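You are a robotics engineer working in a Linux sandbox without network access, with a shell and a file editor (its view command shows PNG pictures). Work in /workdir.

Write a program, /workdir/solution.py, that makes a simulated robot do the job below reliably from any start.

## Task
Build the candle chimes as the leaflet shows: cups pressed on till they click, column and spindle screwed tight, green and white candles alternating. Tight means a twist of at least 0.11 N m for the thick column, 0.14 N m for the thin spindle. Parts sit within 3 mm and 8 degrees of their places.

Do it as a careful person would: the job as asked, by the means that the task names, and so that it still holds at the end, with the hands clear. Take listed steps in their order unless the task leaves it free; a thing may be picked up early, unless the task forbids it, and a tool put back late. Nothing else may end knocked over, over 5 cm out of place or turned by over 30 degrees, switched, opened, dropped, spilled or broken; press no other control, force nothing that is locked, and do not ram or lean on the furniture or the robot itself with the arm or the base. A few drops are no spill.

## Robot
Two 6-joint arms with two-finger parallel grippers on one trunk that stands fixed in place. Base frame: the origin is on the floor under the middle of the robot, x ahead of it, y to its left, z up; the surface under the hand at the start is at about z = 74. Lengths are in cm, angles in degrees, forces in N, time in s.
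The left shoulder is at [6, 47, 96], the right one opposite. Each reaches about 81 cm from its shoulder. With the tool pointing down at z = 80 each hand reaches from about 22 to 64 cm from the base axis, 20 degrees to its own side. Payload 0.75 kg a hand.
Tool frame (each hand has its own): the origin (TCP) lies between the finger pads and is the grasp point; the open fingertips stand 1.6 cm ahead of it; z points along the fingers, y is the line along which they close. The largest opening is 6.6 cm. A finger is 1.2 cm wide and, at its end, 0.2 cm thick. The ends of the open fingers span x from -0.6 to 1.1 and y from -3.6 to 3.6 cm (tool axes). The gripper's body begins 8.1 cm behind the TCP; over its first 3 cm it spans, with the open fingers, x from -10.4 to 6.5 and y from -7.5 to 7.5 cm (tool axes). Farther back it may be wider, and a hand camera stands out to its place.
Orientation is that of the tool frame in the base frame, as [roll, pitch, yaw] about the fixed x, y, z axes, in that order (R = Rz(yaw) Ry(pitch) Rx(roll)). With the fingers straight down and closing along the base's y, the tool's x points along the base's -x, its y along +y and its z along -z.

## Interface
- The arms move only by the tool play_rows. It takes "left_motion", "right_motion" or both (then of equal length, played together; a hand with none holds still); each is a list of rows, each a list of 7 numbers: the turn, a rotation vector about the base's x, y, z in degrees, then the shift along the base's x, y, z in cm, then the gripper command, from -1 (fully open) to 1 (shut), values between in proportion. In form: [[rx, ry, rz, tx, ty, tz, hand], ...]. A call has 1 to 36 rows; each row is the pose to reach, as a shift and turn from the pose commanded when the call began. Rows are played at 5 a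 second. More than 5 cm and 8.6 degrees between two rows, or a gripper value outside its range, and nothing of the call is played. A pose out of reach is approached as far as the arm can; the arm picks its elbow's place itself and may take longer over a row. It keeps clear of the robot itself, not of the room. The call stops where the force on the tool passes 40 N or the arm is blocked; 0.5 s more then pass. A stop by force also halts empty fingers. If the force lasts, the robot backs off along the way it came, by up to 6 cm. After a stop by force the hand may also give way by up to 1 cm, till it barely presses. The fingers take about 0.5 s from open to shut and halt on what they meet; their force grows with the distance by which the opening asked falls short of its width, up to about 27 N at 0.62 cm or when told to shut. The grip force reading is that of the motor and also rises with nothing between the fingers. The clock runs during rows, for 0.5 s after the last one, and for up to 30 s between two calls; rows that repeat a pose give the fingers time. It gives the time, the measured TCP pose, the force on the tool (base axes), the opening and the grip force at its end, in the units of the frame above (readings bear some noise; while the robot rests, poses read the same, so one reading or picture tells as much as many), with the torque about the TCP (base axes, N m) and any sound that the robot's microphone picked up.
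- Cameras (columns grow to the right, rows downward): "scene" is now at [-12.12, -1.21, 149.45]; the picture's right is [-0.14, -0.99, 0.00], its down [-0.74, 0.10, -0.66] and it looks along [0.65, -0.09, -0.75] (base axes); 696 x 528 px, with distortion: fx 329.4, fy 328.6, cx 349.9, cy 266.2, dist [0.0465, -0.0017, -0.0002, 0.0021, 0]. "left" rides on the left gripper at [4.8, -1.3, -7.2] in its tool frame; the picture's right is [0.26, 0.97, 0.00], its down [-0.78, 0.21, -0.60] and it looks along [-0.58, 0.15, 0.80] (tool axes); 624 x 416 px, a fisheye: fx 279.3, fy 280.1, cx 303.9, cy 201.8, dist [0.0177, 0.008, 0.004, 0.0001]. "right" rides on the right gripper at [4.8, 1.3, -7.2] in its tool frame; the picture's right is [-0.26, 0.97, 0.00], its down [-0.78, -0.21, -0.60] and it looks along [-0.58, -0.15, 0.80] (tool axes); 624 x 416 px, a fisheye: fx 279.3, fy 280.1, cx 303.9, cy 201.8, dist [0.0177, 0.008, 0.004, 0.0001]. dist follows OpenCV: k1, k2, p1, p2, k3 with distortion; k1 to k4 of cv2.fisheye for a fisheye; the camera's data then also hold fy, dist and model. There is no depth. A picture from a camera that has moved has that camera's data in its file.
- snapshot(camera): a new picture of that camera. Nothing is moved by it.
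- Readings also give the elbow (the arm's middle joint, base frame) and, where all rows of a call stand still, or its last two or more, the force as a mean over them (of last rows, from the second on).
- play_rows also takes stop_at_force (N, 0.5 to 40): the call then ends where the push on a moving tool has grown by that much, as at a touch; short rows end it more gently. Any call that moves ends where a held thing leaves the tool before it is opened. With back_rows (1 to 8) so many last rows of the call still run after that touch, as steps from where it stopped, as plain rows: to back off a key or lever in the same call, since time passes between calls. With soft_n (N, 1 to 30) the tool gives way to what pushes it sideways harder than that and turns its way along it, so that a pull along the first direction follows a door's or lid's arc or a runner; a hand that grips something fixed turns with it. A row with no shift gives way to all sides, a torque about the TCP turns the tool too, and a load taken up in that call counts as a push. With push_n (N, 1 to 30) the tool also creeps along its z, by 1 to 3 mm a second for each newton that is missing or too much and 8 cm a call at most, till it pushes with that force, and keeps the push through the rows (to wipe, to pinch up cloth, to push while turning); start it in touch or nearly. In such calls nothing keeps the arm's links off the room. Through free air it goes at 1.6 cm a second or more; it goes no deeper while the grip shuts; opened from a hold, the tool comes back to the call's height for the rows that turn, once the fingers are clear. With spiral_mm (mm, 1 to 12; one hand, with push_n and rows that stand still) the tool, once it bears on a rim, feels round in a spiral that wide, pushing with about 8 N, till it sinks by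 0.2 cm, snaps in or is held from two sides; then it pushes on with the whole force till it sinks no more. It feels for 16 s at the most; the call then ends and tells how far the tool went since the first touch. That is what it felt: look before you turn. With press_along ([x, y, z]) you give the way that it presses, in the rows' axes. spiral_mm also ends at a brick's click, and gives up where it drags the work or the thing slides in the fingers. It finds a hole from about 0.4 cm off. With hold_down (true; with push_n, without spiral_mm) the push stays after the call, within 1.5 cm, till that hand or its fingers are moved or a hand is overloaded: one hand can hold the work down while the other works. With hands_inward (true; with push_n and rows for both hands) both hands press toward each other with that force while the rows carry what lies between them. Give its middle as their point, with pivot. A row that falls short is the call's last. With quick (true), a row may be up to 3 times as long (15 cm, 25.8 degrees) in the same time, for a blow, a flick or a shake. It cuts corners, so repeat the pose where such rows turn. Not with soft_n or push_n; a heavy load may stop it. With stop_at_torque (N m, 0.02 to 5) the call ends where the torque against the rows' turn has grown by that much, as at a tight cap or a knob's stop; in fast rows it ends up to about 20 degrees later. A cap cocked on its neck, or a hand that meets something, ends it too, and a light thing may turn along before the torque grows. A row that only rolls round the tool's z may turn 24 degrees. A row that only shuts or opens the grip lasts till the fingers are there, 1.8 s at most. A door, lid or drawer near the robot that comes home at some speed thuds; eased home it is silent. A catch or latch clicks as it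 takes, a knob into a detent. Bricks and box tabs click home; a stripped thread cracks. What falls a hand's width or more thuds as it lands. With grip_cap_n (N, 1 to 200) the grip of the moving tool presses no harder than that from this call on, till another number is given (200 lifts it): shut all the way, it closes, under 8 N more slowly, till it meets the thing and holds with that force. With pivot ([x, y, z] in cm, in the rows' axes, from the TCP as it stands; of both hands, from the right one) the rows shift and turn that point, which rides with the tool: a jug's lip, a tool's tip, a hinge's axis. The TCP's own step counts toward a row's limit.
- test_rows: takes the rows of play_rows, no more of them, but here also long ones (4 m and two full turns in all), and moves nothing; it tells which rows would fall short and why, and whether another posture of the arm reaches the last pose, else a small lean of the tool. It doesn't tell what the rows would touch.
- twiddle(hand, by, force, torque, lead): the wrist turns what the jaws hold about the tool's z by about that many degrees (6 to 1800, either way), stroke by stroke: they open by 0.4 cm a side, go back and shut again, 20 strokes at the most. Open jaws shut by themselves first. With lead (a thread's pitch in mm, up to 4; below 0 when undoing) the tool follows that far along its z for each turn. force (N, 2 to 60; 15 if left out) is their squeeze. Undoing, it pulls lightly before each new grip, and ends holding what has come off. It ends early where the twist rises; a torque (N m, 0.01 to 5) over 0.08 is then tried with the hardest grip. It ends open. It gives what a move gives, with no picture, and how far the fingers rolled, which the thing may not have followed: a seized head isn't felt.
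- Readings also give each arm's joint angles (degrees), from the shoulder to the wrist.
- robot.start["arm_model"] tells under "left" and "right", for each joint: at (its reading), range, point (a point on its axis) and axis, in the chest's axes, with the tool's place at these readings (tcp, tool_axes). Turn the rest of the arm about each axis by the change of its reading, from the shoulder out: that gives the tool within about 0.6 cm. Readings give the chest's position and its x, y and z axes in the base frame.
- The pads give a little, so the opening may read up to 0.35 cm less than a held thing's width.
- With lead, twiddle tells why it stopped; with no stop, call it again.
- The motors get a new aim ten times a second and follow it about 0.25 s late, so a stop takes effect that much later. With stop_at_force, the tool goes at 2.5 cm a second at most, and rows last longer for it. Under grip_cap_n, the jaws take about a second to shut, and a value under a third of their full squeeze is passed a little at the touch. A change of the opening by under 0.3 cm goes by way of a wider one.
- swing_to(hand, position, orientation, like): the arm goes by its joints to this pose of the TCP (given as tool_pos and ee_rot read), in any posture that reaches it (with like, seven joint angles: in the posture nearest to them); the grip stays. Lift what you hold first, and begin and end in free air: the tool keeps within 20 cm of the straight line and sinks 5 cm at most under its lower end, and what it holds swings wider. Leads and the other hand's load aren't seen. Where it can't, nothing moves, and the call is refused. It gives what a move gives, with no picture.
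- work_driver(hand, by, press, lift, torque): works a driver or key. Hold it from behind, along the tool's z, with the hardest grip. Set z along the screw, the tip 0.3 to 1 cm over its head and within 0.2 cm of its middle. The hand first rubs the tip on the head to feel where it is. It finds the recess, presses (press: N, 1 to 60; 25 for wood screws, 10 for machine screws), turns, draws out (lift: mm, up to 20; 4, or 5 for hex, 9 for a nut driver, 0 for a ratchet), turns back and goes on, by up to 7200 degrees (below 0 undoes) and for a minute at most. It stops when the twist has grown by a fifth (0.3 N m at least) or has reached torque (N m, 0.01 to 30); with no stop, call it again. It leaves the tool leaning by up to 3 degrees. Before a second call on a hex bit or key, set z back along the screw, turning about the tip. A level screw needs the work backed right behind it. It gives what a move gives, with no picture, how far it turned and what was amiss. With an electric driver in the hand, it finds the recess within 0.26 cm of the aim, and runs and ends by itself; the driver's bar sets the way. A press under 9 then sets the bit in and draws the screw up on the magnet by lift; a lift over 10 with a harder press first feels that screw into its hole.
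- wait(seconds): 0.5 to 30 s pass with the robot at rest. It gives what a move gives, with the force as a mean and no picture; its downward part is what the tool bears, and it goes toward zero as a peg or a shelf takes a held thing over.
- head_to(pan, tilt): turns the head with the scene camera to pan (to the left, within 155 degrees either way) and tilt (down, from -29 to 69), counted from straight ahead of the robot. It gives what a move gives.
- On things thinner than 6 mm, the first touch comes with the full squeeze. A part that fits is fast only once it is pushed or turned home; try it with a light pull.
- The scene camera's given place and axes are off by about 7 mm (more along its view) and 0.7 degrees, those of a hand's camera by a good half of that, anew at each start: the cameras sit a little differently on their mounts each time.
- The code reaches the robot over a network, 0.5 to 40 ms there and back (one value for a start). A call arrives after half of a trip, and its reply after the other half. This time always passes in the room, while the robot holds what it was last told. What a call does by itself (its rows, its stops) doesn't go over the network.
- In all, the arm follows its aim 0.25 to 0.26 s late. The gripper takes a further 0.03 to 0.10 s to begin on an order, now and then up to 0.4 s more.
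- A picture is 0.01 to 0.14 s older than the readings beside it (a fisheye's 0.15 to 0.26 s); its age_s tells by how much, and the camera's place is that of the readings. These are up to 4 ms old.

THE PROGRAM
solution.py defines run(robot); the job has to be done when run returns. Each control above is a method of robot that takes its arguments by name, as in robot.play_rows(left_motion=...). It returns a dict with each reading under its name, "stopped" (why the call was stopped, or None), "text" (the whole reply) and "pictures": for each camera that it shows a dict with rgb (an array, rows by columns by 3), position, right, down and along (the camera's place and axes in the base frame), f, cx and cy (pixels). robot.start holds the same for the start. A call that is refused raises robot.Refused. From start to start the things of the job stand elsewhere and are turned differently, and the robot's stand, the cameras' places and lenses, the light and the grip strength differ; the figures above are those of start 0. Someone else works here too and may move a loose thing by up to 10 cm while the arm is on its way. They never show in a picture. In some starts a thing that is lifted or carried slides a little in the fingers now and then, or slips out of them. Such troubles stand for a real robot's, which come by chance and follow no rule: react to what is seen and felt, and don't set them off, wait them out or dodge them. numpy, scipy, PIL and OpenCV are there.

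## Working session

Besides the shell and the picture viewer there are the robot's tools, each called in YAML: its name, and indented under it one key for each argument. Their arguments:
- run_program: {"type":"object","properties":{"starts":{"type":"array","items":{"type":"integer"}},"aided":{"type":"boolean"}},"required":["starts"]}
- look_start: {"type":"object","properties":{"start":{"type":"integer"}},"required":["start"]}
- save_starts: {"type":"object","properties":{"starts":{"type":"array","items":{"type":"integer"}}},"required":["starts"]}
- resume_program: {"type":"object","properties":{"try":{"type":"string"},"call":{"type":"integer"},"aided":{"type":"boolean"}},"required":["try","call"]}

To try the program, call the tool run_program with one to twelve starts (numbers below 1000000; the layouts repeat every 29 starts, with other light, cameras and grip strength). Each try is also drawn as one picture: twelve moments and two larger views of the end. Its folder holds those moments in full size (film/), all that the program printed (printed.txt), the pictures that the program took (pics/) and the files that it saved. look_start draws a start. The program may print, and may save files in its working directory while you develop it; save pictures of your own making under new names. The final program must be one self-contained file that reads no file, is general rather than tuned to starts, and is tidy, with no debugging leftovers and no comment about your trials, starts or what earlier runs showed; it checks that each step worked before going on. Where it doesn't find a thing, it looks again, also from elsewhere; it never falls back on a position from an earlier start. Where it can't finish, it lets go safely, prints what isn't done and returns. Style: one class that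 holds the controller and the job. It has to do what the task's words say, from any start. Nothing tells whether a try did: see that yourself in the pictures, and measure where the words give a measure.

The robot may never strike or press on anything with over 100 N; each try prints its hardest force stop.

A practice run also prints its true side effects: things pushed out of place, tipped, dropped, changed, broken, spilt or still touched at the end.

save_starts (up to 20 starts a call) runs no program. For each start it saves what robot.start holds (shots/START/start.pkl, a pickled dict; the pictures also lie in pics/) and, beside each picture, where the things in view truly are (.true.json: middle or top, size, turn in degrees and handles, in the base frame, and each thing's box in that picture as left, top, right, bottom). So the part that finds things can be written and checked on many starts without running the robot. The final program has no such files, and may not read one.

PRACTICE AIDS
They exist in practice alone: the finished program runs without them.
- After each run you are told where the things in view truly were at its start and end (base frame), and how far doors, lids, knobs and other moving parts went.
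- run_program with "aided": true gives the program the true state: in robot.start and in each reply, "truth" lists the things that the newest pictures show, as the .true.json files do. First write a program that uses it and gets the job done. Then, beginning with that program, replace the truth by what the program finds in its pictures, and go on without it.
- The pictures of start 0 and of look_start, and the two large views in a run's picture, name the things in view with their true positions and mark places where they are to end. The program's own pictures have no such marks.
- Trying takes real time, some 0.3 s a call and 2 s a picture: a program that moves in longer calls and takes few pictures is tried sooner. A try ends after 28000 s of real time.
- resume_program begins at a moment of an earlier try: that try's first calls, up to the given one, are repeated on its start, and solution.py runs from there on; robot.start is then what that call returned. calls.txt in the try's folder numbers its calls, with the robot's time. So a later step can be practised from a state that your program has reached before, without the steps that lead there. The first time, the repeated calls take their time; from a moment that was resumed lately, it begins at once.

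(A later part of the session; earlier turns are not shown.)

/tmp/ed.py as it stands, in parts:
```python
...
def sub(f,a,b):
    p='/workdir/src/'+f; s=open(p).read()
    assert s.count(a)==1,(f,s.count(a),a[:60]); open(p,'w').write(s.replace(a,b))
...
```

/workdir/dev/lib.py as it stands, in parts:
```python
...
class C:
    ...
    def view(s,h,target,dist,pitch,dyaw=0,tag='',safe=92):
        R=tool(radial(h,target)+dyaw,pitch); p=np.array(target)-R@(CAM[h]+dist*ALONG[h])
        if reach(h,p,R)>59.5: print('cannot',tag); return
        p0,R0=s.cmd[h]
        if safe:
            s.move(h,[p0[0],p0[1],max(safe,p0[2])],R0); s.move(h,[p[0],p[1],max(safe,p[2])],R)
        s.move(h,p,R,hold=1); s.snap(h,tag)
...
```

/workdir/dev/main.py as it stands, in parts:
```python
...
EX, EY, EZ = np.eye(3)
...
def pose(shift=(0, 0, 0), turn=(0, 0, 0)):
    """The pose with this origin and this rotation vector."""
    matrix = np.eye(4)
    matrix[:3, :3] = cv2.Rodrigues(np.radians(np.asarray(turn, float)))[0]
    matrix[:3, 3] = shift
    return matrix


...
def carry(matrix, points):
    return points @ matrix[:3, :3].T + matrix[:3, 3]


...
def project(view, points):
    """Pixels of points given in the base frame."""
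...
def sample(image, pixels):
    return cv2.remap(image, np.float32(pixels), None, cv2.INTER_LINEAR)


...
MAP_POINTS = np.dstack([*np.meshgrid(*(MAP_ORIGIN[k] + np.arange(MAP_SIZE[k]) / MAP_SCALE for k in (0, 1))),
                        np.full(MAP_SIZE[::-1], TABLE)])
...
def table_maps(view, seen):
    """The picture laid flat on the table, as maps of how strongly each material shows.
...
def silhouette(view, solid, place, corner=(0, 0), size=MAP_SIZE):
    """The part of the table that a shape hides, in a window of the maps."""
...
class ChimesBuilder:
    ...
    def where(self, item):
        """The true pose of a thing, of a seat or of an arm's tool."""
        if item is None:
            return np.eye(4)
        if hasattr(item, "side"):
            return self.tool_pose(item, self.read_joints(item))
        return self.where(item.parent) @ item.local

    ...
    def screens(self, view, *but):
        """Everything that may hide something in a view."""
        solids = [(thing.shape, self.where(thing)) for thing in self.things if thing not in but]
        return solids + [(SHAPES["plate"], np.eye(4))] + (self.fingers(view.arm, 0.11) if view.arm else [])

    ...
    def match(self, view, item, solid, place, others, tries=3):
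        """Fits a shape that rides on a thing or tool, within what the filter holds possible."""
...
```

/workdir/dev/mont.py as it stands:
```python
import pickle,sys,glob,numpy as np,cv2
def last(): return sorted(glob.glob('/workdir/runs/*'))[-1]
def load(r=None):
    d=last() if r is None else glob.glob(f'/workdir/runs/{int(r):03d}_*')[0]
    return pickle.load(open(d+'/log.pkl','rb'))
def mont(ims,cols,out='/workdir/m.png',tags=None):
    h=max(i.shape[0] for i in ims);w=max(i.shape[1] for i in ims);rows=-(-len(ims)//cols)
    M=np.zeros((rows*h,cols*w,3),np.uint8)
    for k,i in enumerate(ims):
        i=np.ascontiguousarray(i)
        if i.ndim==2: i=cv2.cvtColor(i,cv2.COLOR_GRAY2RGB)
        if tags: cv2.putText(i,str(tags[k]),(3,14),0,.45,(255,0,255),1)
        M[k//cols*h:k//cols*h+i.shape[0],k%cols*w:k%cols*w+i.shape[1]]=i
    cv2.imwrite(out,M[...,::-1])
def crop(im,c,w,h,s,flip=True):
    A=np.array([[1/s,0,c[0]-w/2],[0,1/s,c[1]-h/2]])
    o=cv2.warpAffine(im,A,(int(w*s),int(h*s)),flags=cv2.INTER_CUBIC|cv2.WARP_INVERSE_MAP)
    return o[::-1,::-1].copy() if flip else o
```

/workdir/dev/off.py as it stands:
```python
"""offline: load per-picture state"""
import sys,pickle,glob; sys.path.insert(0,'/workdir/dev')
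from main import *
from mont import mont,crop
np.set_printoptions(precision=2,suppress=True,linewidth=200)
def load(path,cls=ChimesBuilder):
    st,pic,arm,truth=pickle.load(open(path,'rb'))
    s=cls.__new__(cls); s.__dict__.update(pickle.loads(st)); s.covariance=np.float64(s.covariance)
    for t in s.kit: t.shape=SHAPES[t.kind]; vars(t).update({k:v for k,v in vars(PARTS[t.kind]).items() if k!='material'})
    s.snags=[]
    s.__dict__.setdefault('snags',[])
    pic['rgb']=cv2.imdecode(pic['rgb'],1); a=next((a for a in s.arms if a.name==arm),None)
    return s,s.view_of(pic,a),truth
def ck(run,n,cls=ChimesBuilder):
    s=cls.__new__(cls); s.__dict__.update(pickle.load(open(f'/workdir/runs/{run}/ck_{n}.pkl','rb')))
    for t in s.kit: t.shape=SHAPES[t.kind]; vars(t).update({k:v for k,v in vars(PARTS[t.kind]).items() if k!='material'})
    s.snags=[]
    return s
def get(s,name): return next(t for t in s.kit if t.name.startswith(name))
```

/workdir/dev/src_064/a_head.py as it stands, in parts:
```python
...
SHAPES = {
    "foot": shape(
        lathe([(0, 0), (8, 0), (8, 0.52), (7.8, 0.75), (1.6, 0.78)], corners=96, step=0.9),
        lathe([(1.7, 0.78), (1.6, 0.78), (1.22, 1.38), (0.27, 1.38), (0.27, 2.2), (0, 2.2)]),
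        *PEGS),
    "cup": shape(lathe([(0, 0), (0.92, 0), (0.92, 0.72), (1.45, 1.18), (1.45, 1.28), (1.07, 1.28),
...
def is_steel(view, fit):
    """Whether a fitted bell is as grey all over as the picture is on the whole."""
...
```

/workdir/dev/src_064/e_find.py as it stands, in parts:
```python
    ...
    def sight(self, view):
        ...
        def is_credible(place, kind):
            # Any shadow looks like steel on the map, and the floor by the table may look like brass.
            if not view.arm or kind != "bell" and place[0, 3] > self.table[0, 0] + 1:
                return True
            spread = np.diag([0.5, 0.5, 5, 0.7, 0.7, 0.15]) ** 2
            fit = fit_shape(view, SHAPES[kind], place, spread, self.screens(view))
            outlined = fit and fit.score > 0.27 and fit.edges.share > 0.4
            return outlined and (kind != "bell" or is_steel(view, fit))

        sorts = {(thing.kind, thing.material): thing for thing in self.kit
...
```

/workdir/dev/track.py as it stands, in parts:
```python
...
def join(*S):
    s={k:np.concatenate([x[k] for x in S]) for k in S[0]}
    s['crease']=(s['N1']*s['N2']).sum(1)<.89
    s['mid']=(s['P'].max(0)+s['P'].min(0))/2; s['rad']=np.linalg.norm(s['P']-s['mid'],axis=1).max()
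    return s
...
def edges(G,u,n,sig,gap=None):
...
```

View /workdir/m.png

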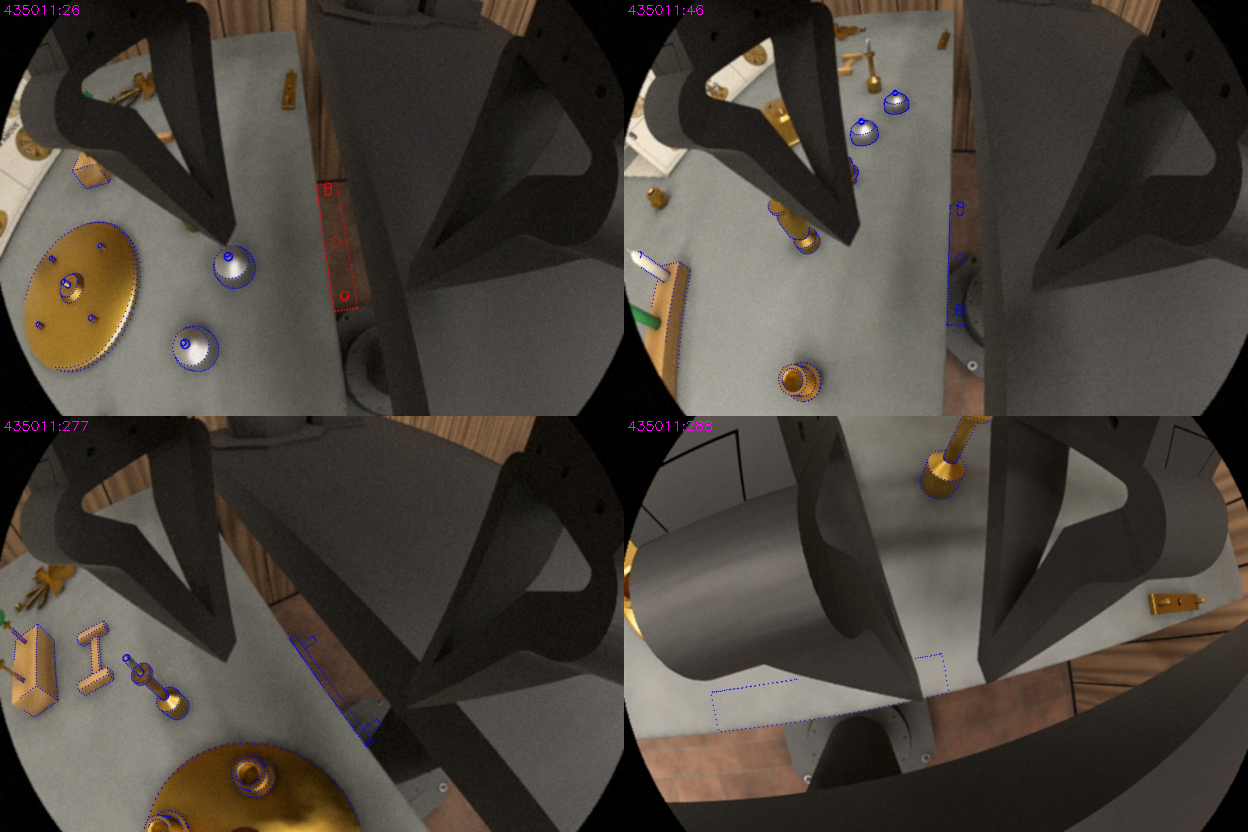

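```bash
cd /workdir; sed -n 330,679p src/a_head.py
```

```text
    "bell": shape(lathe([(0, 0), (1.71, 0), (1.71, 0.85), (1.46, 1.48), (0.86, 1.96), (0.24, 2.14),
                         (0.34, 2.38), (0.19, 2.68), (0, 2.68)]), contrast=2.5, creases=1),
    "candle": shape(lathe([(0, 0), (0.59, 0), (0.59, 5.6), (0.21, 6.2), (0, 6.2)])),
    "wheel": shape(
        lathe([(0, 0), (0.88, 0), (0.88, 3.4), (0.27, 3.4), (0.27, 3)]),
        *YOKE,
        *[prism([(z, -0.04, 0.04, -y, y) for z, y in ((0.7, 0.25), (5.13, 1.4), (5.85, 0.59))],
                pose(EZ * 0.77, EZ * (22.5 + a)) @ spin(EX, 22.2) @ spin(EY, 90), 0.4)
          for a in range(0, 360, 45)]),
    "striker": shape(
        lathe([(0, 0), (0.18, 0), (0.18, 6.15), (0.59, 6.15), (0.59, 6.38), (0.18, 6.38),
               (0.18, 7.6)], corners=16),
        *[rod(0.61, -0.26, 0.26, pose((x, 0, z), EX * 90))
          for x, z in ((-0.62, 7.54), (0.62, 7.54), (0, 8.43))]),
    "rack": shape(box(18.2, 3.2, 1.87)),
    "block": shape(box(10.0, 4.0, 3.45)),
    "rest": shape(box(6.0, 1.0, 0.4), *[box(1.0, 4.0, 1.2, pose(EX * x)) for x in (-3.5, 3.5)]),
    "plate": shape(box(20, 200, PLATE_TOP - TABLE, pose((PLATE_EDGE - 10, 0, TABLE)), 10)),
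    "finger": shape(prism(FINGER, step=0.15)),
    "thumb": shape(prism(FINGER[:, [0, 1, 2, 4, 3]] * [1, 1, 1, -1, -1], step=0.15)),
}


def project(view, points):
    """Pixels of points given in the base frame."""
    x, y, z = carry(inverse(view.pose), points).T
    k = view.dist
    if view.fisheye:
        across = np.maximum(np.hypot(x, y), 1e-9)
        angle = np.arctan2(across, z)
        scale = angle * np.polyval([k[3], k[2], k[1], k[0], 1], angle ** 2) / across
        x, y = x * scale, y * scale
    else:
        x, y = x / z, y / z
        square = x * x + y * y
        scale = np.polyval([k[4], k[1], k[0], 1], square) + 2 * (k[2] * y + k[3] * x)
        x, y = x * scale + k[3] * square, y * scale + k[2] * square
    return np.stack([x, y], -1) * view.focal + view.centre


def on_level(view, pixels, height):
    """Where the lines of sight through these pixels meet a level plane."""
    undistort = cv2.fisheye.undistortPoints if view.fisheye else cv2.undistortPoints
    flat = ((np.asarray(pixels, float) - view.centre) / view.focal).reshape(-1, 1, 2)
    flat = undistort(np.ascontiguousarray(flat), np.eye(3), view.dist).reshape(-1, 2)
    rays = np.c_[flat, np.ones(len(flat))] @ view.pose[:3, :3].T
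    length = (height - view.pose[2, 3]) / np.minimum(rays[:, 2], -1e-3)
    return view.pose[:3, 3] + rays * length[:, None]


def in_frame(view, points):
    pixels = project(view, points)
    inside = ((pixels > 3) & (pixels < np.array(view.rgb.shape[1::-1]) - 4)).all(1)
    if view.fisheye:
        inside &= np.linalg.norm(pixels - view.centre, axis=1) < 1.1 * view.focal[0]
    return inside & ((points - view.pose[:3, 3]) @ view.pose[:3, 2] > 0)


def hidden(view, points, solids):
    """Which points lie behind one of the (shape, pose) pairs."""
    result = np.zeros(len(points), bool)
    for solid, place in solids:
        back = inverse(place)
        local, eye = np.float32(carry(back, points)), np.float32(carry(back, view.pose[:3, 3]))
        sight = eye - local
        nearest = np.clip(((solid.middle - local) * sight).sum(1) / (sight ** 2).sum(1), 0, 1)
        miss = np.linalg.norm(local + nearest[:, None] * sight - solid.middle, axis=1)
        near = np.flatnonzero(~result & (miss < solid.radius))
        if len(near):
            normals, depths = solid.slices[..., :3], solid.slices[..., 3]
            here = (local[near] @ normals.reshape(-1, 3).T).reshape(len(near), -1, 18) - depths
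            there = normals @ eye - depths
            crossing = here / (here - there + np.float32(1e-9))
            enter = np.where(here > 0, np.where(there > 0, 9, crossing), 0).max(2)
            leave = np.where((there > 0) & (here <= 0), crossing, 1).min(2)
            result[near] = (enter < leave).any(1)
    return result


def outline(view, solid, place, others=()):
    """The edges of a shape that show in a view, or None if too few do."""
    sight = carry(inverse(place), view.pose[:3, 3]) - solid.points
    front_a, front_b = (solid.face_a * sight).sum(1) > 0, (solid.face_b * sight).sum(1) > 0
    index = np.flatnonzero((front_a != front_b) | (solid.crease & front_a))
    index = index[~hidden(view, carry(place, solid.points[index]), [(solid, place)])]
    total = len(index)
    index = index[in_frame(view, carry(place, solid.points[index]))]
    index = index[~hidden(view, carry(place, solid.points[index]), others)]
    if len(index) < 8:
        return None
    points, rim = solid.points[index], (front_a != front_b)[index]
    pixels = project(view, carry(place, points))
    tangent = (project(view, carry(place, points + 0.1 * solid.along[index])) - pixels) * 10
    outward = project(view, carry(place, points + 0.02 * (solid.face_a + solid.face_b)[index]))
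    normals = unit(tangent)[:, ::-1] * [1, -1]
    normals *= np.where(((outward - pixels) * normals).sum(1) < 0, -1, 1)[:, None]
    weights = 0.2 * np.minimum(np.linalg.norm(tangent, axis=1), 8) * np.where(rim, 1, solid.creases)
    return SimpleNamespace(points=points, pixels=pixels, normals=normals, weights=weights,
                           rim=rim, share=len(index) / total)


def sample(image, pixels):
    return cv2.remap(image, np.float32(pixels), None, cv2.INTER_LINEAR)


def slopes(view, pixels, normals, blur):
    """How fast the colour changes across and along an edge, for rows of pixels."""
    if blur not in view.slopes:
        mix = np.float32([[0.3, 0.59, 0.11], [0.4, 0.4, -0.8], [0.8, -0.8, 0]])
        smooth = cv2.GaussianBlur(cv2.transform(np.float32(view.rgb), mix), (0, 0), 0.6 * blur)
        view.slopes[blur] = [cv2.Sobel(smooth, -1, x, 1 - x, scale=blur ** 0.7 / 8) * view.mask
                             for x in (1, 0)]
    by_x, by_y = (sample(image, pixels) for image in view.slopes[blur])
    x, y = np.float32(normals.T[:, :, None, None])
    return (np.sqrt(np.einsum("ijk,ijk->ij", slope, slope))
            for slope in (by_x * x + by_y * y, by_x * y - by_y * x))


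def pixel_motion(view, points, place):
    """The pixels of a shape's points, and how they move with each of the six parts of a twist."""
    world = carry(place, points)
    pixels = project(view, world)
    by_shift = np.stack([project(view, world + 1e-3 * e) - pixels for e in np.eye(3)], 2) * 1e3
    by_turn = np.radians(np.cross((world - place[:3, 3])[:, None], by_shift))
    return pixels, np.concatenate([by_turn, by_shift], 2)


def likely_twists(view, edges, place, spread, count):
    """Tries a grid over the twists that the covariance allows; gives the best and its pitch."""
    pick = np.searchsorted(np.cumsum(edges.weights), np.linspace(0, edges.weights.sum(), 102)[1:-1])
    pixels, motion = pixel_motion(view, edges.points[pick], place)
    normals = edges.normals[pick]
    root = np.linalg.cholesky(spread + 1e-9 * np.eye(6))
    _, sizes, ways = np.linalg.svd(np.einsum("ni,nij->nj", normals, motion) @ root / 10, False)
    if sizes[0] < 0.9:
        return [np.zeros(6)], 1.5
    pitch = 1.5
    while np.prod(2 * np.floor(3 * sizes / pitch) + 1) > 5000:
        pitch *= 1.1
    grid = np.meshgrid(*[np.arange(-n, n + 1) * pitch / max(size, 1e-6)
                         for n, size in zip(np.floor(3 * sizes / pitch), sizes)])
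    grid = np.stack(grid, -1).reshape(-1, 6)
    grid = grid[(grid ** 2).sum(1) < 12]
    twists = grid @ ways @ root.T
    moved = pixels[:, None] + (motion @ twists.T).transpose(0, 2, 1)
    across, along = slopes(view, moved, normals, 2 if pitch < 2.5 else 4)
    score = ((across ** 2 - along ** 2) / (across ** 2 + along ** 2 + 40)).mean(0)
    score -= 0.004 * (grid ** 2).sum(1)
    best = []
    while len(best) < count and score.max() > (best[0][0] - 0.08 if best else -1):
        k = score.argmax()
        best.append((score[k], twists[k]))
        score[np.linalg.norm((grid - grid[k]) * sizes, axis=1) < 2.1 * pitch] = -9
    return [twist for _, twist in best], pitch


def nearest_edges(view, pixels, normals, width, room, contrast):
    """For each point of an outline, how far the nearest edge in the picture is, and how clear."""
    steps = np.arange(-int(2.5 * width) - 2, int(2.5 * width) + 3)
    across, along = slopes(view, pixels[:, None] + normals[:, None] * steps[:, None], normals, 1)
    before, peak, after = across[:, :-2], across[:, 1:-1], across[:, 2:]
    bend = np.minimum(before - 2 * peak + after, -1e-6)
    offset = steps[1:-1] + np.clip(0.5 * (before - after) / bend, -0.5, 0.5)
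    strength = np.maximum(peak - along[:, 1:-1], 0)
    clear = strength ** 2 / (strength ** 2 + contrast ** 2) * (peak >= before) * (peak > after)
    clear *= (offset > room[0][:, None]) & (offset < room[1][:, None])
    best = np.argmax(clear * (1 + 0.15 * np.log1p(strength)) * np.exp(-(offset / width) ** 2 / 2), 1)
    rows = np.arange(len(pixels))
    return offset[rows, best], clear[rows, best]


def refine(view, solid, place, spread, others, twist, widths):
    """Pulls a shape onto the picture's edges, from a first twist and with narrowing reach."""
    for step, width in enumerate(widths):
        if step % 3 == 0:
            edges = outline(view, solid, nudged(place, twist), others)
            if edges is None:
                return None
            normals, tangents = np.float32(edges.normals), np.float32(edges.normals[:, ::-1] * [1, -1])
            apart, aside = (way @ np.float32(edges.pixels.T) for way in (normals, tangents))
            apart, aside = apart - np.diag(apart)[:, None], aside - np.diag(aside)[:, None]
            beside = (abs(aside) < 3) & (abs(normals @ normals.T) > 0.85)
            inner = np.where(beside & (apart < -0.7), apart, -99).max(1)
            outer = np.where(beside & (apart > 0.7), apart, 99).min(1)
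            weights = edges.weights * np.where(np.minimum(-inner, outer) < 2.8, 0.4 * (outer > 20), 1)
        pixels, motion = pixel_motion(view, edges.points, nudged(place, twist))
        slack = 2 * max(0, width - 1.5)
        offset, clear = nearest_edges(view, pixels, edges.normals, width,
                                      (inner / 2 - slack, outer / 2 + slack), solid.contrast)
        rows = np.einsum("ni,nij->nj", edges.normals, motion)
        wanted = offset + rows @ twist
        for _ in range(3):
            trust = weights * clear / (1 + ((wanted - rows @ twist) / (0.6 * width)) ** 2)
            trust *= 2.0 / width ** 2
            information, pull = rows.T @ (rows * trust[:, None]), rows.T @ (trust * wanted)
            twist = np.linalg.solve(np.eye(6) + spread @ information, spread @ pull)
    matched = weights @ (clear * (abs(wanted - rows @ twist) < 1.2))
    return SimpleNamespace(twist=twist, pose=nudged(place, twist), information=information,
                           pull=pull, score=matched / (weights.sum() + 1), weight=weights.sum(),
                           edges=edges, moved=abs(rows @ twist).mean(),
                           surprise=twist @ np.linalg.solve(spread + 1e-9 * np.eye(6), twist))


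def fit_shape(view, solid, place, spread, others=(), tries=3):
    """The best fit of a shape near a pose whose error has this covariance; None if out of sight."""
    edges = outline(view, solid, place, others)
    if edges is None:
        return None
    twists, pitch = likely_twists(view, edges, place, spread, tries)
    widths = np.geomspace(1.5 * pitch, 1.2, 6 if pitch < 2.5 else 9)
    fits = [refine(view, solid, place, spread, others, twist, widths) for twist in twists]
    return max(filter(None, fits), key=lambda fit: fit.score - 0.003 * fit.surprise, default=None)


def evidence(view, solid, place, others, if_hidden=0):
    """How much of a shape's outline lies on edges in the picture, without any fitting."""
    edges = outline(view, solid, place, others)
    if edges is None or edges.weights.sum() < 2:
        return if_hidden
    room = np.outer([-3, 3], np.ones(len(edges.pixels)))
    offset, clear = nearest_edges(view, edges.pixels, edges.normals, 1.5, room, solid.contrast)
    return edges.weights @ (clear * np.exp(-offset ** 2 / 4)) / (edges.weights.sum() + 8)


def wax_colour(view, fit):
    """Whether a fitted candle is green or white; None if it looks like something else."""
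    points = fit.edges.points[fit.edges.rim] * [0.5, 0.5, 0.85] + 0.2 * EZ
    red, green, blue = np.median(sample(view.rgb, project(view, carry(fit.pose, points))[None])[0], 0)
    if green > 1.1 * red and blue < 0.72 * green:
        return "green"
    return "white" if blue > max(0.42 * red, 0.6 * green, 38) else None


def is_steel(view, fit):
    """Whether a fitted bell is as grey all over as the picture is on the whole."""
    def blueness(colours):
        return (colours[..., 2] + 3.0) / (colours[..., :2].max(-1) + 3.0)

    points = np.concatenate([EZ + (fit.edges.points[fit.edges.rim] - EZ) * k for k in (0.2, 0.4, 0.6, 0.8)])
    inside, whole = sample(view.rgb, project(view, carry(fit.pose, points))[None]), view.rgb[::8, ::8]
    return np.percentile(blueness(inside), 12) > 0.78 * np.median(blueness(whole[whole[..., 1] > 25]))


MAP_ORIGIN, MAP_SCALE, MAP_SIZE = np.array([14.0, -78.0]), 4, (284, 568)
MAP_POINTS = np.dstack([*np.meshgrid(*(MAP_ORIGIN[k] + np.arange(MAP_SIZE[k]) / MAP_SCALE for k in (0, 1))),
                        np.full(MAP_SIZE[::-1], TABLE)])


def ramp(values, low, high):
    return np.float32(np.clip((values - low) / (high - low), 0, 1))


def table_maps(view, seen):
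    """The picture laid flat on the table, as maps of how strongly each material shows.

    The leaflet, whose drawings look like parts, is left out and given as points on it.
    """
    points = MAP_POINTS.reshape(-1, 3)
    seen = seen * in_frame(view, points).reshape(MAP_SIZE[::-1])
    smooth = cv2.GaussianBlur(np.float32(view.rgb) + 2, (0, 0), 1.0 if view.fisheye else 0.3)
    flat = sample(smooth, project(view, points).reshape(*seen.shape, 2)) + 0.01
    middle = np.r_[flat[(seen > 0.5) & (abs(MAP_POINTS - [42, -5, TABLE]) < [18, 48, 1]).all(2)], [[1, 1, 1]]]
    middle = middle[middle[:, 2] > 0.65 * np.percentile(middle[:, 2], 90)]
    red, green, blue = np.moveaxis(flat / np.median(middle, 0), 2, 0)
    around = cv2.medianBlur(np.uint8(np.clip(green, 0, 2) * 120), 35) / 120 + 0.01
    warm, leaf = ramp(blue / red, 0.88, 0.55), ramp(green / red, 1.1, 1.3)
    pale = ramp(np.minimum(red - 0.5, blue), 0.3, 0.45)
    uneven = cv2.morphologyEx(ramp(abs(green / around - 1), 0.06, 0.2), cv2.MORPH_CLOSE, np.ones((5, 5)))
    behind = (seen > 0.5) & (MAP_POINTS[..., 0] > 50) & (abs(MAP_POINTS[..., 1] + 5) < 42)
    paper = np.uint8((green > 1.33) & (warm < 0.3) & behind)
    paper = cv2.morphologyEx(paper, cv2.MORPH_OPEN, np.ones((11, 11)))
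    seen, leaflets = np.float32(seen), []
    if paper.sum() > 60 * MAP_SCALE ** 2:
        hull = cv2.convexHull(cv2.findNonZero(paper))
        cv2.polylines(cv2.fillConvexPoly(seen, hull, 0), [hull], True, 0, 5)
        rows = np.flatnonzero(cv2.fillConvexPoly(paper, hull, 1).any(1))[::6]
        edge = MAP_POINTS[rows, paper[rows].argmax(1)]
        sheet = np.concatenate([edge + height * LEAFLET_SLOPE for height in range(0, 26, 2)])
        leaflets.append(SimpleNamespace(corners=sheet[None]))
    return dict(seen=seen, leaflets=leaflets, bare=(green > 0.62) & (warm < 0.3),
                green=leaf, striker=np.maximum(warm, leaf),
                brass=warm * (1 - 0.5 * pale), wood=warm * ramp(blue / red, 0.1, 0.4),
                white=ramp(red / around, 1.08, 1.3) * (1 - warm),
                steel=uneven * (1 - 2 * np.maximum(warm, leaf)))


def table_top(bare):
    """The least and greatest x and y of the table, from a map of where it is bare."""
    def extent(profile, places):
        return places[np.convolve(profile > 0.5, np.ones(17), "same") > 16][[0, -1]] + [-1, 1]

    xs, ys = MAP_POINTS[0, :, 0], MAP_POINTS[:, 0, 1]
    depth = extent(bare[abs(ys + 5) < 50].mean(0) * (xs > 22), xs)
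    return np.c_[depth, extent(bare[:, abs(xs - depth[0] - 4) < 3].mean(1), ys)]


def silhouette(view, solid, place, corner=(0, 0), size=MAP_SIZE):
    """The part of the table that a shape hides, in a window of the maps."""
    eye, corners = view.pose[:3, 3], carry(place, solid.corners)
    stretch = (eye[2] - TABLE) / np.maximum(eye[2] - corners[..., 2:], 0.2)
    cells = (eye[:2] + (corners - eye)[..., :2] * stretch - MAP_ORIGIN) * MAP_SCALE - corner
    mask = np.zeros((size[1] * 3, size[0] * 3), np.float32)
    for piece in np.int32(cells * 3 + 1.5):
        cv2.fillConvexPoly(mask, cv2.convexHull(piece), 1)
    return cv2.resize(mask, size, interpolation=cv2.INTER_AREA)


def lowest_point(solid, place):
    return carry(place, solid.corners)[..., 2].min()


def resting(solid, spot, yaw=0, roll=0):
    """The pose of a shape that lies on the table with its middle over a spot."""
    turn = spin(EZ, yaw) @ spin(EX, roll)
    x, y = spot[:2] - carry(turn, solid.middle)[:2]
    return pose((x, y, TABLE - lowest_point(solid, turn))) @ turn


def overlap(view, solid, place, material, seen, reach):
    """Slides a silhouette over a map by up to reach cells; gives its best match and that pose."""
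    half = int(1.5 * solid.radius * MAP_SCALE) + 8
    middle = on_level(view, project(view, carry(place, solid.middle[None])), TABLE)[0, :2]
    cell = np.clip(np.round((middle - MAP_ORIGIN) * MAP_SCALE), 0, np.subtract(MAP_SIZE, 1))
    inside = silhouette(view, solid, place, cell - half, (2 * half + 1,) * 2)
    around = cv2.dilate(np.float32(inside > 0.2), cv2.getStructuringElement(cv2.MORPH_ELLIPSE, (13, 13)))
    material, seen = (cv2.getRectSubPix(image, (2 * (half + reach) + 1,) * 2, cell.tolist())
                      for image in (material, seen))
    shared, shown, found = (cv2.matchTemplate(image, mask, cv2.TM_CCORR) for image, mask in (
        (material * seen, inside), (seen, inside ** 2), (material ** 2 * seen, around)))
    whole = (inside ** 2).sum() + 1
    match = 2 * shared / (shown + found + 0.25 * (whole - shown)) * (shown > 0.35 * whole)
    _, best, _, at = cv2.minMaxLoc(match)
    shrink = 1 - (carry(place, solid.middle)[2] - TABLE) / (view.pose[2, 3] - TABLE)
    return best, pose([*np.subtract(at, reach) / MAP_SCALE * shrink, 0]) @ place


def sightings(view, solid, material, seen, attitudes):
    """For each patch of a material, the pose of a shape that explains it best."""
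    spread = max(0.6, 0.4 * solid.radius) * MAP_SCALE
    density = cv2.GaussianBlur(material * seen, (0, 0), spread)
    peaks = (density > 0.1) & (density == cv2.dilate(density, np.ones((7, 7))))
    result = []
    for cell in cv2.connectedComponentsWithStats(np.uint8(peaks))[3][1:]:
        spot = cell / MAP_SCALE + MAP_ORIGIN
        if not view.fisheye or np.linalg.norm(spot - view.pose[:2, 3]) < 1.8 * (view.pose[2, 3] - TABLE):
            match, place = max((overlap(view, solid, resting(solid, spot, *attitude), material, seen,
                                        int(2 * spread)) for attitude in attitudes), key=lambda pair: pair[0])
            if match > 0.4:
                result.append(place)
    return result
```

```bash
cd /workdir; sed -n 1,110p src/a_head.py; grep -n '"bar": shape' -A4 src/a_head.py; nproc
```

```text
"""Builds the candle chimes with two arms.

Every part has a shape model that is fitted to the edges in the pictures. One Kalman filter holds
the poses of the parts together with the errors of the arms and cameras, so each look also
calibrates the robot. Lengths are in cm and angles in degrees; a pose is a 4 x 4 matrix.
"""
import itertools
from types import SimpleNamespace

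import cv2
import numpy as np

TABLE = 74.0
EX, EY, EZ = np.eye(3)

# The arms.
UPPER_ARM, FOREARM, HAND = np.array([5.95, 0.0, 30.0]), 30.0, 19.975
JOINT_LOW = np.array([-120.0, -60.0, 26.0, -100.0, 12.0, -168.0])
JOINT_HIGH = np.array([120.0, 69.5, 160.0, 100.0, 121.0, 168.0])
FULL_OPENING, PINCH, WRIST_FRICTION = 6.6, np.array([0.3, 0.0, 1.2]), 0.06
# Sections of a finger in tool axes: z, least and greatest x, least and greatest y from its pad.
FINGER = np.array([[-8.1, -1.7, 2.0, 0.7, 2.5], [-6.2, -1.7, 1.95, 0.7, 2.53],
                   [-5.4, -1.65, 2.77, 0.62, 2.51], [-4.75, -1.6, 2.68, 0.57, 2.51],
                   [-4.0, -1.55, 1.95, 0.51, 2.44], [-0.85, -0.92, 1.32, 0.22, 1.08],
                   [1.48, -0.16, 0.83, 0.0, 0.12]])
# Opposite corners of boxes round the rail, camera, motor, bracket and wrist, in tool axes.
BODY = np.array([[[-1.9, -7.5, -10.4], [1.9, 7.5, -7.4]], [[2.0, -2.6, -9.6], [6.5, 2.6, -7.0]],
                 [[-3.8, -2.3, -14.0], [2.8, 2.3, -9.0]], [[-10.6, -2.4, -13.8], [-3.8, 2.4, -9.8]],
                 [[-4.0, -4.0, -24.0], [4.0, 4.0, -13.3]]])
PLATE_EDGE, PLATE_TOP = 18.3, 83.3
LEAFLET_SLOPE = np.array([0.5, 0.0, 1.0])

# The chimes.
FOOT_RADIUS, FOOT_TOP, PEG_RADIUS, PIN_RADIUS, EYELET_RADIUS = 8.0, 0.78, 5.22, 4.5, 6.83
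BAR_LEAD, TIGHT = 3, 0.24
ALL_ROUND = range(0, 360, 15)


def handle(height, width, yaws=ALL_ROUND, offset=0.0, penalty=0.0, roll=0):
    """A place for the fingertips on a part: how high, how far along its x, and from which sides.

    One with a roll serves when the part has tumbled over by so much about its x axis.
    """
    return SimpleNamespace(**locals())


def part(material, count=1, period=0, handles=(), entry=0.0, push=0.2, tilt=55, torque=0.0, holds=()):
    """A kind of thing.

    It looks the same after a turn by period (0: it is round). It meets its seat entry cm above
    home, is aimed push cm below it with the hand tilted by tilt at most, and is screwed on with
    torque. A holder has sockets for another kind at the places along its x that holds lists.
    """
    return SimpleNamespace(**locals())


PARTS = {
    "foot": part("brass", period=90, handles=[handle(1.45, 0.53)]),
    "cup": part("brass", 4, entry=0.8, push=0.9, tilt=20, handles=[
        handle(1.5, 2.0), handle(1.9, 2.8, penalty=4.0, roll=180)]),
    "column": part("brass", entry=0.8, push=0.0, tilt=0, torque=0.11, handles=[
        handle(2.8, 2.05), handle(6.3, 0.55, penalty=6.0)]),
    "bar": part("brass", period=180, entry=1.4, handles=[
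        handle(0.05, 1.77, (0, 180)), *[handle(0.05, 1.77, (0, 180), x, 1.0) for x in (-2, 2)],
        *[handle(0.7, 0.53, ALL_ROUND, x, 5.0) for x in (-PIN_RADIUS, PIN_RADIUS)],
        *[handle(0.29, 0.55, (0, 180), x, roll=roll) for x in (-1, 1) for roll in (-90, 90)]]),
    "spindle": part("brass", entry=0.8, push=0.0, tilt=0, torque=0.14, handles=[
        handle(0.55, 2.05), handle(6.6, 0.48, penalty=4.0)]),
    "bell": part("steel", 2, entry=1.2, handles=[
        handle(0.03, 3.25), handle(1.1, 3.25, penalty=3.0, roll=180)]),
    "candle": part("wax", 4, handles=[handle(4.6, 1.08)], entry=1.5, push=0.1),
    "wheel": part("brass", period=180, handles=[handle(1.8, 1.7)], entry=2.2),
    "striker": part("striker", 2, period=180, entry=6.15, push=0.0, handles=[
        handle(7.1, 0.46, (0, 180)), handle(7.0, 2.4, (90, 270), penalty=9.0),
        handle(4.0, 0.32, (90, 270), penalty=4.0)]),
    "rack": part("wood", period=180, holds=("candle", (-7.5, -2.5, 2.5, 7.5))),
    "block": part("wood", period=180, holds=("striker", (-3.05, 3.05))),
    "rest": part("wood", period=180),
}


def unit(v):
    return v / np.maximum(np.linalg.norm(v, axis=-1, keepdims=True), 1e-9)


def pose(shift=(0, 0, 0), turn=(0, 0, 0)):
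    """The pose with this origin and this rotation vector."""
    matrix = np.eye(4)
    matrix[:3, :3] = cv2.Rodrigues(np.radians(np.asarray(turn, float)))[0]
    matrix[:3, 3] = shift
    return matrix


def spin(axis, angle):
    return pose(turn=axis * angle)


def turn_of(matrix):
    return np.degrees(cv2.Rodrigues(matrix[:3, :3].copy())[0].ravel())


def inverse(matrix):
    result = np.eye(4)
    result[:3, :3] = matrix[:3, :3].T
    result[:3, 3] = -matrix[:3, 3] @ matrix[:3, :3]
    return result


def carry(matrix, points):
    return points @ matrix[:3, :3].T + matrix[:3, 3]
324:    "bar": shape(
325-        box(10.8, 1.79, 0.58, step=0.22), lathe([(0.6, 0.58), (0.38, 0.58), (0.38, 0)], corners=16),
326-        *[lathe([(0.5, 0.58), (0.27, 0.58), (0.27, 1.8), (0, 1.8)], pose(EX * x), 16)
327-          for x in (-PIN_RADIUS, PIN_RADIUS)]),
328-    "spindle": shape(lathe([(0, 0), (1.09, 0), (1.09, 1.98), (0.38, 2.6), (0.38, 6.1), (0.8, 6.1),
2
```

```bash
cd /workdir; cat > dev/t32.py <<'E'
from off import *
import multiprocessing as mp
def blueness(c): return (c[...,2]+3.0)/(c[...,:2].max(-1)+3.0)
def one(run):
    cv2.setNumThreads(1); out=[]
    for p in sorted(glob.glob(run+'/ov/*.pkl')):
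        s,v,truth=load(p)
        b=get(s,'bar')
        if b.seat: break
        if not v.arm or not b.found or b.parent: continue
        W=s.where(b)
        if np.linalg.norm(W[:3,3]-v.pose[:3,3])>30: continue
        f=s.match(v,b,b.shape,W,s.screens(v,b))
        if not f or not f.good or f.edges.share<0.3: continue
        pts=f.edges.points[f.edges.points[:,2]<0.45]
        pts=carry(f.pose,(pts-0.2*EZ)*[0.9,0.4,0.4]+0.2*EZ)
        ins=sample(v.rgb,project(v,pts)[None]); whole=v.rgb[::8,::8]
        out.append((np.median(blueness(ins)),np.median(blueness(whole[whole[...,1]>25])),int(p[-8:-4])))
    return run,np.array(out)
if __name__=='__main__':
    with mp.Pool(4) as P:
        for run,o in P.imap(one,sorted(glob.glob('/workdir/runs/06[357]_*'))):
            if len(o): r=o[:,0]/o[:,1]; print(run[14:],len(o),'abs',np.percentile(o[:,0],[0,50,100]),'rel',np.percentile(r,[0,50,100]),o[r.argmax(),2])
E
cd dev; OMP_NUM_THREADS=1 timeout 560 python3 t32.py
```

```text
multiprocessing.pool.RemoteTraceback: 
"""
Traceback (most recent call last):
  File "/workdir/dev/t32.py", line 17, in one
    ins=sample(v.rgb,project(v,pts)[None]); whole=v.rgb[::8,::8]
  File "/workdir/dev/main.py", line 432, in sample
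    return cv2.remap(image, np.float32(pixels), None, cv2.INTER_LINEAR)
           ~~~~~~~~~^^^^^^^^^^^^^^^^^^^^^^^^^^^^^^^^^^^^^^^^^^^^^^^^^^^
cv2.error: OpenCV(4.12.0) /io/opencv/modules/imgproc/src/imgwarp.cpp:1703: error: (-215:Assertion failed) !_map1.empty() in function 'remap'

"""

The above exception was the direct cause of the following exception:

Traceback (most recent call last):
  File "/workdir/dev/t32.py", line 22, in <module>
    for run,o in P.imap(one,sorted(glob.glob('/workdir/runs/06[357]_*'))):
                 ~~~~~~^^^^^^^^^^^^^^^^^^^^^^^^^^^^^^^^^^^^^^^^^^^^^^^^^^
cv2.error: OpenCV(4.12.0) /io/opencv/modules/imgproc/src/imgwarp.cpp:1703: error: (-215:Assertion failed) !_map1.empty() in function 'remap'
```

```bash
cd /workdir; python3 - <<'E'
s=open('dev/t32.py').read()
s=s.replace("""        pts=f.edges.points[f.edges.points[:,2]<0.45]
        pts=carry(f.pose,(pts-0.2*EZ)*[0.9,0.4,0.4]+0.2*EZ)
""","""        pts=carry(f.pose,f.edges.points*[0.9,0.4,0]+0.3*EZ)
""").replace('Pool(4)','Pool(2)')
open('dev/t32.py','w').write(s)
E
cd dev; time OMP_NUM_THREADS=1 timeout 560 python3 t32.py
```

```text
063_start216 16 abs [0.15 0.27 0.52] rel [0.19 0.32 0.6 ] 43.0
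063_start217 4 abs [0.12 0.29 0.92] rel [0.15 0.34 1.1 ] 29.0
063_start218 3 abs [0.13 0.25 0.25] rel [0.14 0.28 0.29] 27.0
063_start219 9 abs [0.14 0.17 0.27] rel [0.17 0.21 0.33] 237.0
063_start220 3 abs [0.26 0.3  0.34] rel [0.29 0.34 0.38] 222.0
063_start221 4 abs [0.24 0.27 0.29] rel [0.25 0.29 0.3 ] 32.0
063_start222 6 abs [0.12 0.24 0.26] rel [0.15 0.27 0.29] 138.0
063_start223 8 abs [0.26 0.31 0.54] rel [0.28 0.35 0.63] 243.0
063_start224 5 abs [0.28 0.3  0.34] rel [0.31 0.35 0.39] 220.0
063_start225 7 abs [0.14 0.31 0.62] rel [0.16 0.34 0.7 ] 197.0
063_start226 17 abs [0.13 0.19 0.29] rel [0.16 0.22 0.33] 202.0
063_start227 4 abs [0.15 0.19 0.24] rel [0.18 0.23 0.29] 25.0
065_start240 4 abs [0.13 0.15 0.19] rel [0.15 0.18 0.23] 246.0
065_start241 2 abs [0.28 0.29 0.29] rel [0.31 0.31 0.32] 228.0
065_start242 4 abs [0.16 0.23 0.25] rel [0.18 0.26 0.28] 204.0
065_start243 6 abs [0.15 0.23 0.83] rel [0.18 0.28 0.94] 25.0
065_start244 12 abs [0.21 0.23 0.3 ] rel [0.23 0.26 0.32] 25.0
065_start245 14 abs [0.17 0.25 0.6 ] rel [0.2  0.29 0.73] 42.0
065_start246 4 abs [0.12 0.27 0.92] rel [0.15 0.33 1.12] 29.0
065_start247 3 abs [0.16 0.22 0.27] rel [0.17 0.23 0.29] 214.0
065_start248 6 abs [0.27 0.31 0.41] rel [0.3  0.33 0.44] 219.0
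065_start249 3 abs [0.24 0.28 0.3 ] rel [0.29 0.33 0.35] 229.0
065_start250 5 abs [0.26 0.26 0.56] rel [0.28 0.29 0.61] 239.0
065_start251 5 abs [0.12 0.24 0.26] rel [0.16 0.29 0.31] 139.0
067_start145024 4 abs [0.15 0.2  0.23] rel [0.17 0.23 0.28] 24.0
067_start435011 7 abs [0.6  0.63 0.73] rel [0.67 0.82 0.83] 148.0
067_start986019 6 abs [0.12 0.2  0.26] rel [0.15 0.24 0.31] 155.0
real	0m17.857s
user	0m28.929s
sys	0m2.363s
```

```bash
cd /workdir; cat > dev/t33.py <<'E'
from off import *
import multiprocessing as mp
def near_edge(view,maps):
    seen=maps['seen']*(abs(MAP_POINTS[...,1]-view.pose[1,3])<25)
    return MAP_POINTS[0,np.argmax((maps['bare']*seen).sum(0)>0.5*seen.sum(0)+8),0], MAP_POINTS[0,np.argmax(seen.sum(0)>16),0]
def one(run):
    cv2.setNumThreads(1); out=[]
    for p in sorted(glob.glob(run+'/ov/*.pkl')):
        s,v,truth=load(p)
        if s.surveyed and 'start435011' not in run: break
        if not v.arm or s.surveyed and not p[-8:-4] in('0275','0277'): continue
        corner=s.table[0]-[10 if s.table[0,0]<26 else 1.5,0]
        seen=1*((MAP_POINTS[...,:2]>corner)&(MAP_POINTS[...,:2]<s.table[1])).all(2)
        for solid,place in s.screens(v): seen=seen*(1-cv2.dilate(silhouette(v,solid,place),np.ones((3,3))))
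        out.append(near_edge(v,table_maps(v,seen)))
    return run,s.table[0,0],out
if __name__=='__main__':
    with mp.Pool(2) as P:
        for run,e,o in P.imap(one,sorted(glob.glob('/workdir/runs/06[357]_*'))):
            print(run[14:],e,' '.join('%.1f/%.0f'%x for x in o))
E
cd dev; time OMP_NUM_THREADS=1 timeout 560 python3 t33.py
```

```text
063_start216 27.25 32.5/32 26.5/26 36.2/36 30.8/31 37.2/37 26.0/26 39.0/39 26.0/26 26.0/26 39.5/40
063_start217 26.75 25.5/26 25.5/26 29.2/29 25.5/26 26.8/27 25.5/26 25.8/26 40.8/41 45.5/46 35.8/36 28.5/28
063_start218 23.5 27.5/28 20.5/20 34.0/34 26.0/26 33.2/33 21.0/20 37.8/38 20.2/19 20.2/19 39.8/40
063_start219 23.75 20.2/19 20.8/19 21.2/21 21.2/19 20.5/19 21.0/19 20.2/19 29.5/30 42.5/42 42.2/42 39.2/39 37.2/37
063_start220 23.25 21.0/19 19.5/19 27.0/27 20.0/19 23.8/24 20.0/19 27.0/27 34.2/34 20.5/19 34.2/34 28.5/28 19.5/19
063_start221 23.25 19.2/19 18.8/19 18.8/19 19.0/19 19.5/19 18.8/19 18.8/19 19.8/20 36.2/36 44.0/44 36.8/37 19.5/19 20.5/20 19.2/19
063_start222 30.75 34.2/34 31.0/30 40.0/40 34.0/34 33.0/33 31.2/30 43.5/44 31.2/30 31.5/30
063_start223 26.25 24.8/23 31.2/31 25.8/19 25.0/21 26.0/19 27.0/27 25.5/20 25.2/24 44.8/45 43.0/43 43.8/44 27.8/28 46.8/47 39.0/39 25.2/25
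063_start224 23.25 21.2/21 18.8/19 27.5/28 18.8/19 20.0/19 19.5/19 19.8/20 19.0/19 19.5/19 19.5/20 20.0/19
063_start225 23.5 27.2/27 20.8/19 32.2/32 23.5/23 21.8/22 20.8/19 24.2/24 20.8/19 20.5/19 45.8/46 20.2/19 20.0/19
063_start226 23.25 20.0/19 21.2/21 19.2/19 19.5/19 19.0/19 24.8/25 22.5/22 34.8/35 26.8/27 20.2/20 33.8/34
063_start227 26.75 30.0/30 35.5/35 25.8/26 28.5/28 26.0/26 35.5/36 25.5/26 38.5/38 45.8/46 32.2/32 25.5/26 40.5/40
065_start240 26.25 27.2/25 25.0/25 26.0/26 25.0/25 25.0/25 25.8/25 35.0/35 25.0/25 38.2/38 25.2/25 30.5/30
065_start241 32.0 30.8/31 30.8/31 32.0/32 30.8/31 30.8/31 30.8/31 36.2/36 44.8/44 30.8/31 30.8/31 30.8/31
065_start242 23.25 22.5/22 19.0/19 30.2/30 21.2/21 27.5/28 19.8/19 36.5/36 47.5/48 19.5/19 19.5/19 19.5/19 19.2/19
065_start243 23.5 22.0/22 20.5/19 30.5/30 20.0/20 26.0/26 20.0/19 29.0/29 20.0/19 20.8/19
065_start244 25.5 27.8/28 25.2/20 33.0/33 24.8/24 25.8/23 25.2/19 25.8/26 45.8/46 25.5/19 29.5/30
065_start245 26.5 32.2/32 25.5/26 36.5/36 31.2/31 36.5/36 25.5/25 25.2/25 40.2/40 26.0/25 40.2/40
065_start246 26.75 25.5/26 25.8/26 29.8/30 25.5/26 27.2/27 26.0/26 26.0/26 40.2/40 45.2/45 36.0/36 29.5/30
065_start247 23.25 26.0/26 20.5/20 33.5/34 26.5/26 33.2/33 21.0/20 38.0/38 20.2/19 20.2/19 29.5/30
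065_start248 23.5 20.2/19 21.0/19 22.0/22 20.5/19 20.2/19 21.0/19 20.2/19 30.2/30 42.2/42 40.0/40 38.0/38
065_start249 24.25 21.5/22 20.2/19 28.0/28 20.5/19 24.5/24 20.8/19 27.2/27 33.8/34 20.5/19 29.2/29 20.2/19
065_start250 23.25 19.2/19 19.2/19 19.0/19 19.2/19 19.8/19 19.5/19 21.5/19 36.5/36 19.5/19 19.5/19 19.8/20 19.5/19 21.2/21 19.8/19 19.2/19 19.2/19 20.0/20
065_start251 31.25 35.0/35 30.5/30 39.8/40 33.5/34 33.0/33 31.0/30 42.8/43 30.8/30 31.2/30
067_start145024 27.0 29.8/30 36.5/36 26.5/26 28.8/29 26.2/26 35.8/36 25.8/26 39.0/39 46.0/46 25.8/26 39.8/40 41.5/42
067_start435011 23.25 21.0/21 19.8/19 30.2/30 20.8/20 25.8/26 20.0/19 29.2/29 20.0/19 20.8/21 20.2/19 32.8/33 20.2/20 20.2/19 20.0/19 20.2/19 20.0/19 20.0/19 20.2/19
067_start986019 31.0 34.2/34 32.0/30 40.5/40 34.2/34 32.8/33 30.0/30 43.2/43 30.8/30 31.5/30
real	0m24.786s
user	0m41.682s
sys	0m6.716s
```

```bash
cd /workdir; cp -r src dev/src_067; cd dev; python3 - <<'E'
from ed import *
sub('a_head.py','''def silhouette(view''','''def near_edge(view, maps):
    """The least x at which a hand's camera sees bare table."""
    seen = maps["seen"] * (abs(MAP_POINTS[..., 1] - view.pose[1, 3]) < 25)
    return MAP_POINTS[0, np.argmax((maps["bare"] * seen).sum(0) > 0.5 * seen.sum(0) + 8), 0]


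def silhouette(view''')
sub('e_find.py','''            outlined = fit and fit.score > 0.27 and fit.edges.share > 0.4
            return outlined and (kind != "bell" or is_steel(view, fit))
''','''            if not (fit and fit.score > 0.27 and fit.edges.share > 0.4):
                return False
            if kind == "bell":
                return is_steel(view, fit)
            return carry(place, SHAPES[kind].middle)[0] > near_edge(view, maps) + 0.2
''')
E
cd ..; sh dev/lg.sh 063_start227 125 200; echo; sh dev/lg.sh 067_start145024 0 600 '## (take|lower|lowered) .*spindle|lowered False'
```

```text
128 ## taken 1.91 [-0.02 -0.03 0.18 -0.06 0.16 0.04] t=231
130 ## picked 1.91 [0.19 -0.1 0.18 -0.01 0.01 -0.05] t=233
130 ## lower cup 4 on foot 1 t=233
135 >> ['heard: snap']
135 ## lowered True [-0.02 -0.02 0. ] F [-4.8, 5.0, 17.8] [58.45 50.35 65.19 -9.54 59.54 52.08] t=243
139 ## left [-0. 0. 0.02] cup 4 est [37.14 0.47 76.22] yaw 77.7 lean 0.1 | true [37.0, 0.6, 76.2] 9.0 0 t=247
139 ## take right spindle 1 tilt 30 w 2.05 [16.19 35.34 106.14 12.99 66.22 -158.23] t=247
147 ## taken 2.05 [-0.06 -0.43 0.28 -0.02 0.03 -0.03] t=271
149 ## picked 2.05 [0.27 -1.26 0.28 -0.08 -0. -0.02] t=273
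149 ## lower spindle 1 on [29.84 18. ] t=273
149 ## lowered False [5.45 -51.77 2.54] F [5.5, 1.1, -8.2] [16.28 31.56 106.39 12.56 69.35 -157.55] t=273
149 ## lower spindle 1 on [35.84 -34. ] t=273
152 ## lowered True [-0.12 -0.04 0.04] F [-2.4, -2.5, 8.3] [16.07 35.45 105.47 12.1 66.28 -158.21] t=278
156 ## left [-0.11 -0.09 0. ] spindle 1 est [35.73 -34.09 78.27] yaw 0.0 lean 0.0 t=282
156 ## take right spindle 1 tilt 30 w 2.05 [15.66 35.78 105.14 12.67 67.01 -158.42] t=282
163 ## taken 2.05 [0.02 0.02 0.34 0.01 0. 0.04] t=295
165 ## picked 2.05 [0.3 -0.82 0.34 -0. -0. 0.02] t=297
165 ## lower spindle 1 on [29.84 18. ] t=297
169 ## lowered True [-0.01 0.09 0.06] F [-9.1, -21.4, 6.6] [70.18 69.42 34.11 2.21 46.99 -7.36] t=308
173 ## left [0.04 0.14 0. ] spindle 1 est [29.88 18.14 78.27] yaw 0.0 lean 0.0 t=312
173 ## take left column 1 tilt 0 w 2.05 [9.82 48.65 66.76 -0.84 66.1 71.28] t=312
181 ## taken 2.05 [0.3 0.01 -0.1 -0.02 -0.05 -0.04] t=335
183 ## picked 2.05 [0.09 0.05 -0.1 -0.04 -0. -0.06] t=337
183 ## lower column 1 on foot 1 t=337
190 ## lowered True [-0.02 0. 0.31] F [1.4, -1.3, 11.2] [55.79 42.06 76.22 -0.9 63.44 155.21] t=350
191 ## roll 0.09 True q6 1 tw -0.02 2.05 [168.0, -44.0, -47.0, None] t=352
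192 ## roll 0.09 True q6 -162 tw 0.03 2.05 [168.0, 153.0, -47.0, None] t=355
200 ## roll 0.09 True q6 1 tw -0.02 2.05 [168.0, -9.0, -47.0, None] t=368

136 ## take right spindle 1 tilt 30 w 2.05 [16.19 35.08 106.43 13.26 66.22 -158.38] t=241
147 ## lower spindle 1 on [30.09 18. ] t=268
147 ## lowered False [5.45 -51.6 2.56] F [2.5, -0.9, -7.4] [16.31 31.81 106.09 12.55 69.74 -157.26] t=268
147 ## lower spindle 1 on [36.09 -34. ] t=268
154 ## take right spindle 1 tilt 30 w 2.05 [15.44 35.71 105.06 12.59 67.04 -158.52] t=277
162 ## lower spindle 1 on [30.09 18. ] t=290
258 ## take left spindle 1 tilt 0 w 2.05 [49.63 27.56 114.28 -0.86 39.67 110.8 ] t=451
270 ## lower spindle 1 on column 1 t=476
505 ## lower wheel 1 on spindle 1 t=846
```

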